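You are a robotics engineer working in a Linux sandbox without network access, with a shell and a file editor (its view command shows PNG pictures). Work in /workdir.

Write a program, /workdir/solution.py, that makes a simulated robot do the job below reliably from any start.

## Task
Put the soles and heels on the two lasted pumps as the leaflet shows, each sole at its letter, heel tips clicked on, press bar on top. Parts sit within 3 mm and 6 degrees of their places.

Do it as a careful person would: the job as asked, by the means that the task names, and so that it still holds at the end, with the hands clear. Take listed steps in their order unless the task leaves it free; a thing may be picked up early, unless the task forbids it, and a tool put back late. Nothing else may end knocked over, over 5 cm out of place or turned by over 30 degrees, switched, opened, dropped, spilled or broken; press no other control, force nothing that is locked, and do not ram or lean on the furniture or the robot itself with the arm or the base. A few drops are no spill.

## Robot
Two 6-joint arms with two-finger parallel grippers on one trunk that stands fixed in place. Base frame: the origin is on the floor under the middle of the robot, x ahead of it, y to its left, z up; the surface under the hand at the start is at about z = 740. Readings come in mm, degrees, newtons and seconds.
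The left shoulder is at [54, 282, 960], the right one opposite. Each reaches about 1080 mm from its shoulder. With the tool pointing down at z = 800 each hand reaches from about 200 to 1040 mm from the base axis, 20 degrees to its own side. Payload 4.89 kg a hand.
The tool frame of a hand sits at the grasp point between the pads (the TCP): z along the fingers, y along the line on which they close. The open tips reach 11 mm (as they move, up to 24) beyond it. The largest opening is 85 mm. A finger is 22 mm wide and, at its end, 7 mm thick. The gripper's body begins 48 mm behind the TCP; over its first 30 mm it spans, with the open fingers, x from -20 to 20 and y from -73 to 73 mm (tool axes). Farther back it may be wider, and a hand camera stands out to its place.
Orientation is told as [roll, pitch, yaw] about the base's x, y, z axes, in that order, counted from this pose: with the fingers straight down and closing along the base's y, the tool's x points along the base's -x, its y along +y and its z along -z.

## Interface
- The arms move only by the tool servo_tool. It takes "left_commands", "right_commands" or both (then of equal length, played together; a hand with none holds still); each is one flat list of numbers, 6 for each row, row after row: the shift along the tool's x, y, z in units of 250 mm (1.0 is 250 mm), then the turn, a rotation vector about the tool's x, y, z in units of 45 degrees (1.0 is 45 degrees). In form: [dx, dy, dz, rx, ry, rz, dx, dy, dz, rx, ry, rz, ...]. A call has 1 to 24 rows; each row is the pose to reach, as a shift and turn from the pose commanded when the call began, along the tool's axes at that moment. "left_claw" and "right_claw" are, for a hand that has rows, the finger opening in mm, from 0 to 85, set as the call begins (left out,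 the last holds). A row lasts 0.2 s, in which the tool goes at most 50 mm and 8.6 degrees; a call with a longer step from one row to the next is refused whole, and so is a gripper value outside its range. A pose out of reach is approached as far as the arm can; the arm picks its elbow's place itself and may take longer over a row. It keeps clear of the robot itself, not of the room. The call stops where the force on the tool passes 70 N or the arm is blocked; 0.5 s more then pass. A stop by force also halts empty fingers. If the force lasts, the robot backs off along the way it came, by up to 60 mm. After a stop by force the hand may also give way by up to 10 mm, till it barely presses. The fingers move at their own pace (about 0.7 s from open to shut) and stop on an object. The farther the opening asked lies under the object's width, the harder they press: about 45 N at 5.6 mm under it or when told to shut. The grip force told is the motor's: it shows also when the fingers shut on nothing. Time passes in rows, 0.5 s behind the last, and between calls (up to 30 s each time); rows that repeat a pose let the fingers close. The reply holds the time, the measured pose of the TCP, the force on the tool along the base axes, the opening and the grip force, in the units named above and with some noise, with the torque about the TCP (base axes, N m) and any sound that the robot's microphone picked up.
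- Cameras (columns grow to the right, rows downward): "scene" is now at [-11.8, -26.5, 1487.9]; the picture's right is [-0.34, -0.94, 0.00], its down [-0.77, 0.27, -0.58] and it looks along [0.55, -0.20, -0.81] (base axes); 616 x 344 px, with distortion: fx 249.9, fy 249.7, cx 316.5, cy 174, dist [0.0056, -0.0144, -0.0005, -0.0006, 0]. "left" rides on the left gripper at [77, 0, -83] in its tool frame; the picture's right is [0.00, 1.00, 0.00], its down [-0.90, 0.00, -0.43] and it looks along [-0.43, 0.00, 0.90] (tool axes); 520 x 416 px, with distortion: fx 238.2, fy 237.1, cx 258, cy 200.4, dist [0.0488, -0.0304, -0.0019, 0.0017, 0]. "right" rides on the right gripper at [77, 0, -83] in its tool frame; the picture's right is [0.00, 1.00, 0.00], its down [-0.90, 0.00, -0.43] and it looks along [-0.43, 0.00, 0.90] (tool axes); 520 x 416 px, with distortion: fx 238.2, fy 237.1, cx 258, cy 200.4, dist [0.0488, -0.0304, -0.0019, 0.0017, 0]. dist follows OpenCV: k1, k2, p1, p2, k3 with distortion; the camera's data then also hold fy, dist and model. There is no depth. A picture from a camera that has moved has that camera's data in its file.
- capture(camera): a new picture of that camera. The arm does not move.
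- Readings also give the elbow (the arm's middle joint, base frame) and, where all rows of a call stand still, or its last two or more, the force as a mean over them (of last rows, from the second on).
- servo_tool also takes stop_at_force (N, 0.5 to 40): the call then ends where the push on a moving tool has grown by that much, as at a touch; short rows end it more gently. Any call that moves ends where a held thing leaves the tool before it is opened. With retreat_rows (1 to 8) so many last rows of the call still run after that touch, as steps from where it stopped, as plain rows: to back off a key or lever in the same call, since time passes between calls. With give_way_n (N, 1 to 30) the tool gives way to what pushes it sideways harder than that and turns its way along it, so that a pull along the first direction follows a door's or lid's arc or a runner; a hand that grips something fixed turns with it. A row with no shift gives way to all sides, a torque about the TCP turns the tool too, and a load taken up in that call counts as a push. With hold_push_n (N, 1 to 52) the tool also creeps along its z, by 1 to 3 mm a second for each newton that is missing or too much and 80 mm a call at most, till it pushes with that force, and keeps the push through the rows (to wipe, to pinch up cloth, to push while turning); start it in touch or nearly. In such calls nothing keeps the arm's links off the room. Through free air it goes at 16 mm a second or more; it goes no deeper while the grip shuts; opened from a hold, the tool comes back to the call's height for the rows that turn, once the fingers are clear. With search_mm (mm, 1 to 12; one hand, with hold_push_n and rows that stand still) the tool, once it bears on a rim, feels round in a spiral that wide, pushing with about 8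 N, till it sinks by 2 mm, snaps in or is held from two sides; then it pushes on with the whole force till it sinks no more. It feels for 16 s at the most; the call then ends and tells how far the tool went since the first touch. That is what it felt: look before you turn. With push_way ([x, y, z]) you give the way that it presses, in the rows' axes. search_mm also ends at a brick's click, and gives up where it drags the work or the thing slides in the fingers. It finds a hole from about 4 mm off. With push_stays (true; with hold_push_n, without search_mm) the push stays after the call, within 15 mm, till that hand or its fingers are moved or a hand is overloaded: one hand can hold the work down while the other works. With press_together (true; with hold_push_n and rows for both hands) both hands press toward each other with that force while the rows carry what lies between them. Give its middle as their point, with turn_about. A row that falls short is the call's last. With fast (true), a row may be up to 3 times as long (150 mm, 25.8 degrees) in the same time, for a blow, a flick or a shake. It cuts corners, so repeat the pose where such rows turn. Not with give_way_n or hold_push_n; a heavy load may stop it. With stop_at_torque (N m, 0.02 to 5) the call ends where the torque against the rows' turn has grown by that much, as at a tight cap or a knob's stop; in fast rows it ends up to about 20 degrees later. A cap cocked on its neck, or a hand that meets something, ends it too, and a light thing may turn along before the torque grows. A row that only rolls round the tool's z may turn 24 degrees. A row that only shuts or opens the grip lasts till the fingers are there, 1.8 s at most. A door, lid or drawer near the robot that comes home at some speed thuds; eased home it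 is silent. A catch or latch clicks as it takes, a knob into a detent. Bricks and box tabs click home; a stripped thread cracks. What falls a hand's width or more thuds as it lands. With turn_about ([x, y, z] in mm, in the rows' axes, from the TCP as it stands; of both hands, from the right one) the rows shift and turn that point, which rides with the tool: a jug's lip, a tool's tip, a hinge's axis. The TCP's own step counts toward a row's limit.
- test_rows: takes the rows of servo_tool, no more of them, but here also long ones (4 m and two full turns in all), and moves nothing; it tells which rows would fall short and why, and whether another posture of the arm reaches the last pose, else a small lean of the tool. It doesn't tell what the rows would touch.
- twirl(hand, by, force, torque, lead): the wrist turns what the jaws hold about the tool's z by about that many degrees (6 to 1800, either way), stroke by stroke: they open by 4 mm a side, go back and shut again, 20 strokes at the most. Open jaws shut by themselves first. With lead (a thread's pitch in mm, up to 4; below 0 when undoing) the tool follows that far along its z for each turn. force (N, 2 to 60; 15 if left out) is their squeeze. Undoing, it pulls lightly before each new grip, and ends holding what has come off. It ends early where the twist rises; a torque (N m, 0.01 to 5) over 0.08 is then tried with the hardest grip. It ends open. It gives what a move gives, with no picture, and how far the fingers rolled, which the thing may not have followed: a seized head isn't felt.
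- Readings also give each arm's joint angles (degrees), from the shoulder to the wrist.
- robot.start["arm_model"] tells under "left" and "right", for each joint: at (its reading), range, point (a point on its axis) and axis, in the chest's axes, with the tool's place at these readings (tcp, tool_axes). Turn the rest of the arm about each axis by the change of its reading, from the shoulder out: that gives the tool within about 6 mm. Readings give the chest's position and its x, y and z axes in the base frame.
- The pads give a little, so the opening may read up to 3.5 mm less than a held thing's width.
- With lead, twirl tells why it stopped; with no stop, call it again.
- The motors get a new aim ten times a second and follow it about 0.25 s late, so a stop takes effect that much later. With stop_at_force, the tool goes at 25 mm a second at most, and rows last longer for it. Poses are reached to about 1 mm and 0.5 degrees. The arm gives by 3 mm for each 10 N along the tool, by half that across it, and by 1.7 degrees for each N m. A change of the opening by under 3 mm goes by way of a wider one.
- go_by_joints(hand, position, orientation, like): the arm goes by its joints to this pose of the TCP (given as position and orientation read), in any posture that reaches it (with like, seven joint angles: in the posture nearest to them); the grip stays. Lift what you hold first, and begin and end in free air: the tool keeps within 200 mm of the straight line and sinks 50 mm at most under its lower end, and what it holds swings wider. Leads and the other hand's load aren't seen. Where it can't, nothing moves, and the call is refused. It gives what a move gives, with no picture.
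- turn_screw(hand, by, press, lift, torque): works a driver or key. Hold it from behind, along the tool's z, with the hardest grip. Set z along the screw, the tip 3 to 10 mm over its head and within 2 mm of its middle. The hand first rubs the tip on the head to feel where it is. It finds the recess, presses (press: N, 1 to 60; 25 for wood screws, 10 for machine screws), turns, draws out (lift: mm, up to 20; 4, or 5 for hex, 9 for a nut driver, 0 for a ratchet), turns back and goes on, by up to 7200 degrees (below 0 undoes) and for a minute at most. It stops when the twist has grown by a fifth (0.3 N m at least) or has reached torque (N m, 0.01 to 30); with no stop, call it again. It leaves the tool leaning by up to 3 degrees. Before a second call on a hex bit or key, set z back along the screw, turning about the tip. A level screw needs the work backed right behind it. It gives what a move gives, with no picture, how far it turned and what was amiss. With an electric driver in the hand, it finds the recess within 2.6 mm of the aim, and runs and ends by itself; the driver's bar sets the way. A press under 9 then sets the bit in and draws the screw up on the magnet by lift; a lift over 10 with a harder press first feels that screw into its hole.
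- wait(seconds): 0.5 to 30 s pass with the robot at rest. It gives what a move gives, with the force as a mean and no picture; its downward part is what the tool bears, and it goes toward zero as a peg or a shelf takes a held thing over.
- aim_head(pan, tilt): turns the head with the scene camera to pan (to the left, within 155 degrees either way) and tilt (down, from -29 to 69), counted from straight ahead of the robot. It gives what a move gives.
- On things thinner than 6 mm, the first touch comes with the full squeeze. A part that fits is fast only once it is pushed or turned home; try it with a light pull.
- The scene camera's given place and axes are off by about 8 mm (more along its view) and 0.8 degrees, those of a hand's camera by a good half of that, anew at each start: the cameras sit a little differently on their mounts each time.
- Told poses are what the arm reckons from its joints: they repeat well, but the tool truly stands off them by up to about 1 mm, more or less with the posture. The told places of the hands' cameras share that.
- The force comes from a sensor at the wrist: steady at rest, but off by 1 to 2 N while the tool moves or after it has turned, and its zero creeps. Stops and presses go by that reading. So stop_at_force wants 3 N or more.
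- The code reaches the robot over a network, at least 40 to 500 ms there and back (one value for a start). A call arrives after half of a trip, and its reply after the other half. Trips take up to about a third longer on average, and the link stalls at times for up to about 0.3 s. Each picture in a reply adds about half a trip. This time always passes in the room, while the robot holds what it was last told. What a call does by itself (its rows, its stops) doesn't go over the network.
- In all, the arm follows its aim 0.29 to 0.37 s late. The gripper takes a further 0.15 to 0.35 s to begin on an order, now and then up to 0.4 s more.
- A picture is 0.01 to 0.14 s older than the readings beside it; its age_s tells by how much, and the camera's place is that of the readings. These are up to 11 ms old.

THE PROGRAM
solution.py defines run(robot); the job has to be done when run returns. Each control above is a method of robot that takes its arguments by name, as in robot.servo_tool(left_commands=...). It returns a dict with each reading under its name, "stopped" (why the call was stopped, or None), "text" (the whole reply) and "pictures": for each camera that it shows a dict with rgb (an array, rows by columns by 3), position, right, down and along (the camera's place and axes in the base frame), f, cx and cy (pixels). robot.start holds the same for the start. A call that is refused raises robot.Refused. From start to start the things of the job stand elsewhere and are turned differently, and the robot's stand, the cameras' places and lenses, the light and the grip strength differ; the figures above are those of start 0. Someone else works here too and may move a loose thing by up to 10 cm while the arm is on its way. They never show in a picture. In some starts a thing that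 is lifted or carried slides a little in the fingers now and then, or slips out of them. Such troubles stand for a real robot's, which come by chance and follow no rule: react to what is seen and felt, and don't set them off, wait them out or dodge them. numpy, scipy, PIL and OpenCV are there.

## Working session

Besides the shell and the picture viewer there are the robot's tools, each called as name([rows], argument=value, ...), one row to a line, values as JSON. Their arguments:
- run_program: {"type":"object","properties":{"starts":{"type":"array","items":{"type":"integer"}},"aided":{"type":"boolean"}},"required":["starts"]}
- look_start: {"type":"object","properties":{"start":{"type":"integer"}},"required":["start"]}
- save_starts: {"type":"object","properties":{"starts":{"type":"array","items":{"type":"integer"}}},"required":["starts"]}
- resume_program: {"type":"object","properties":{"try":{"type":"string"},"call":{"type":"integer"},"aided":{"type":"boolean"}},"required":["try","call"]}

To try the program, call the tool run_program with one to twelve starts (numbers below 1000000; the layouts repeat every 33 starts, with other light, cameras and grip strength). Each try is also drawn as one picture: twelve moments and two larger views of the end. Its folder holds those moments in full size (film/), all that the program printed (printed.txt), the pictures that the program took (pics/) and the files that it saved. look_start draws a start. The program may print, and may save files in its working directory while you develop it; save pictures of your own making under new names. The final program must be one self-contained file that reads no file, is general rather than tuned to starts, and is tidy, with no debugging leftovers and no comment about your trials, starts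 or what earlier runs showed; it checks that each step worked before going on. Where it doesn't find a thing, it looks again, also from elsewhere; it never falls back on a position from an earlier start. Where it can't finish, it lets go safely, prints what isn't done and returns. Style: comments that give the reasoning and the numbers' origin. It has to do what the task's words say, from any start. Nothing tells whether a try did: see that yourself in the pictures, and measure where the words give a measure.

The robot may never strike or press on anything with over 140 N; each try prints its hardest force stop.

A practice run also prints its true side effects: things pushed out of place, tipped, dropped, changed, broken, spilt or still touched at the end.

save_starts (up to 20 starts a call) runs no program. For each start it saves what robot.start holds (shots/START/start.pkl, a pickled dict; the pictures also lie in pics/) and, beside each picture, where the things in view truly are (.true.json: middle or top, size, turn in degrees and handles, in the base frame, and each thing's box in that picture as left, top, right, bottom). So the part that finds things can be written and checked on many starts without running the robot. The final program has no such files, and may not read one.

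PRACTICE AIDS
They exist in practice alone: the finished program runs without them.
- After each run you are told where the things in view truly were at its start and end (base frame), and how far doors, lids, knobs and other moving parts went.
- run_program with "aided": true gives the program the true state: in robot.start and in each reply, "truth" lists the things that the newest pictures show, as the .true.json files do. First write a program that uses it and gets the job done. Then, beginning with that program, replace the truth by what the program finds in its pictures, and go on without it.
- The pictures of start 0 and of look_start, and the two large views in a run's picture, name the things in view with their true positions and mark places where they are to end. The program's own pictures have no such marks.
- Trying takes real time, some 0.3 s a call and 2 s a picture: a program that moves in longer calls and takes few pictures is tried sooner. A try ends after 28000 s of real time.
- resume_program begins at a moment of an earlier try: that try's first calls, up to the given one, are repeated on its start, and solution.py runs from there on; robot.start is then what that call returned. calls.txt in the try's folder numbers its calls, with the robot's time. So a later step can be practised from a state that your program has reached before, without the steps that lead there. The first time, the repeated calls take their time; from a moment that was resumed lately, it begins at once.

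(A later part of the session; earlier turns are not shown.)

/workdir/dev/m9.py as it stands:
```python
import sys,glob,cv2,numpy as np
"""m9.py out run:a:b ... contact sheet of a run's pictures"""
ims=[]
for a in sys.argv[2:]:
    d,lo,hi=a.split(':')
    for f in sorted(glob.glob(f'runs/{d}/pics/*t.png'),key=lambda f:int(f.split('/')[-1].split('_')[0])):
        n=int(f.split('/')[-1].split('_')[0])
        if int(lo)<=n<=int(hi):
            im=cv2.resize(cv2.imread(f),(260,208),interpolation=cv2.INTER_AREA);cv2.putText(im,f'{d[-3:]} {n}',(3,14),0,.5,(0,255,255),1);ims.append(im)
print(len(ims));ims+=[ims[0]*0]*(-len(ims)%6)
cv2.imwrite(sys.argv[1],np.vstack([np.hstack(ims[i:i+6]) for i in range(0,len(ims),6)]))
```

View /workdir/dev/sheet_f3_0.png

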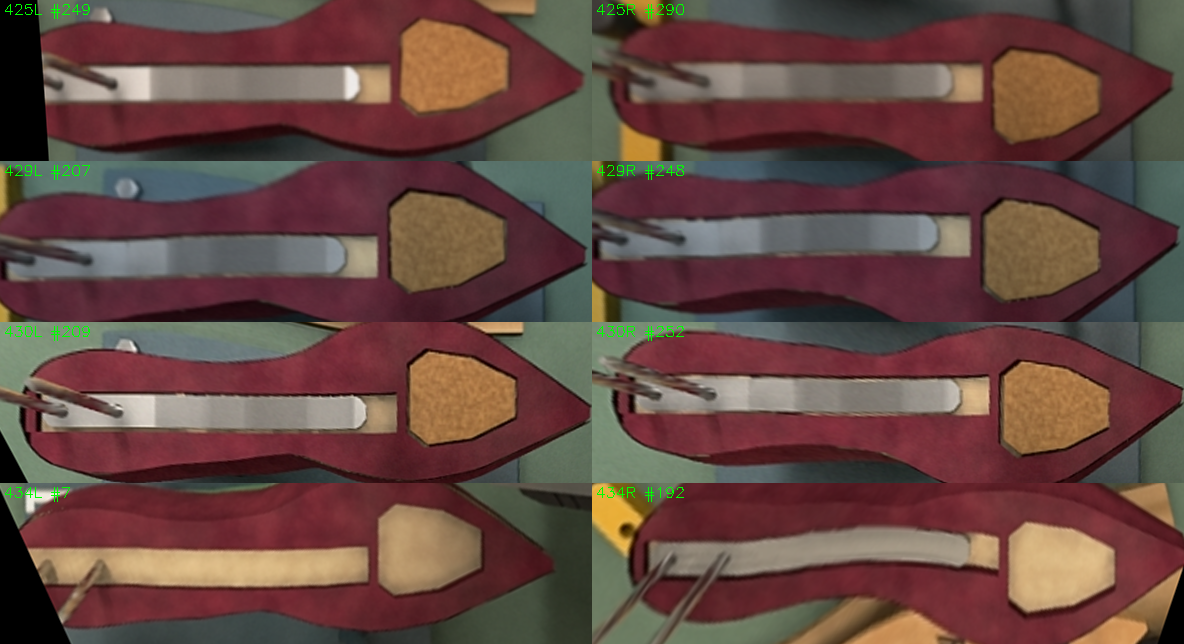

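```bash
cd /workdir; python dev/m9.py dev/a.png 053_start434:215:345
```

```text
20
```

View /workdir/dev/a.png

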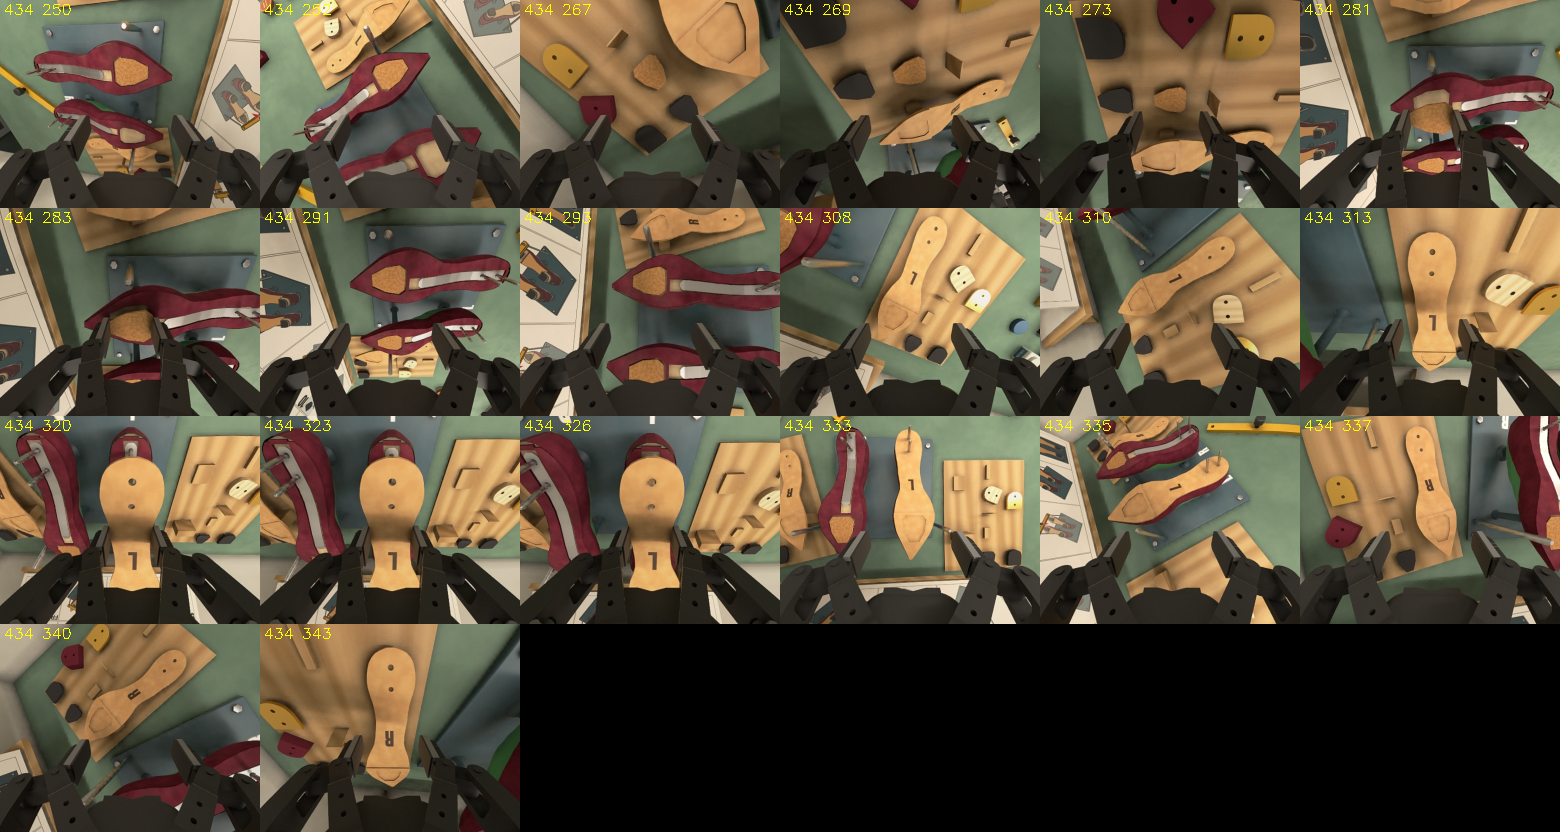

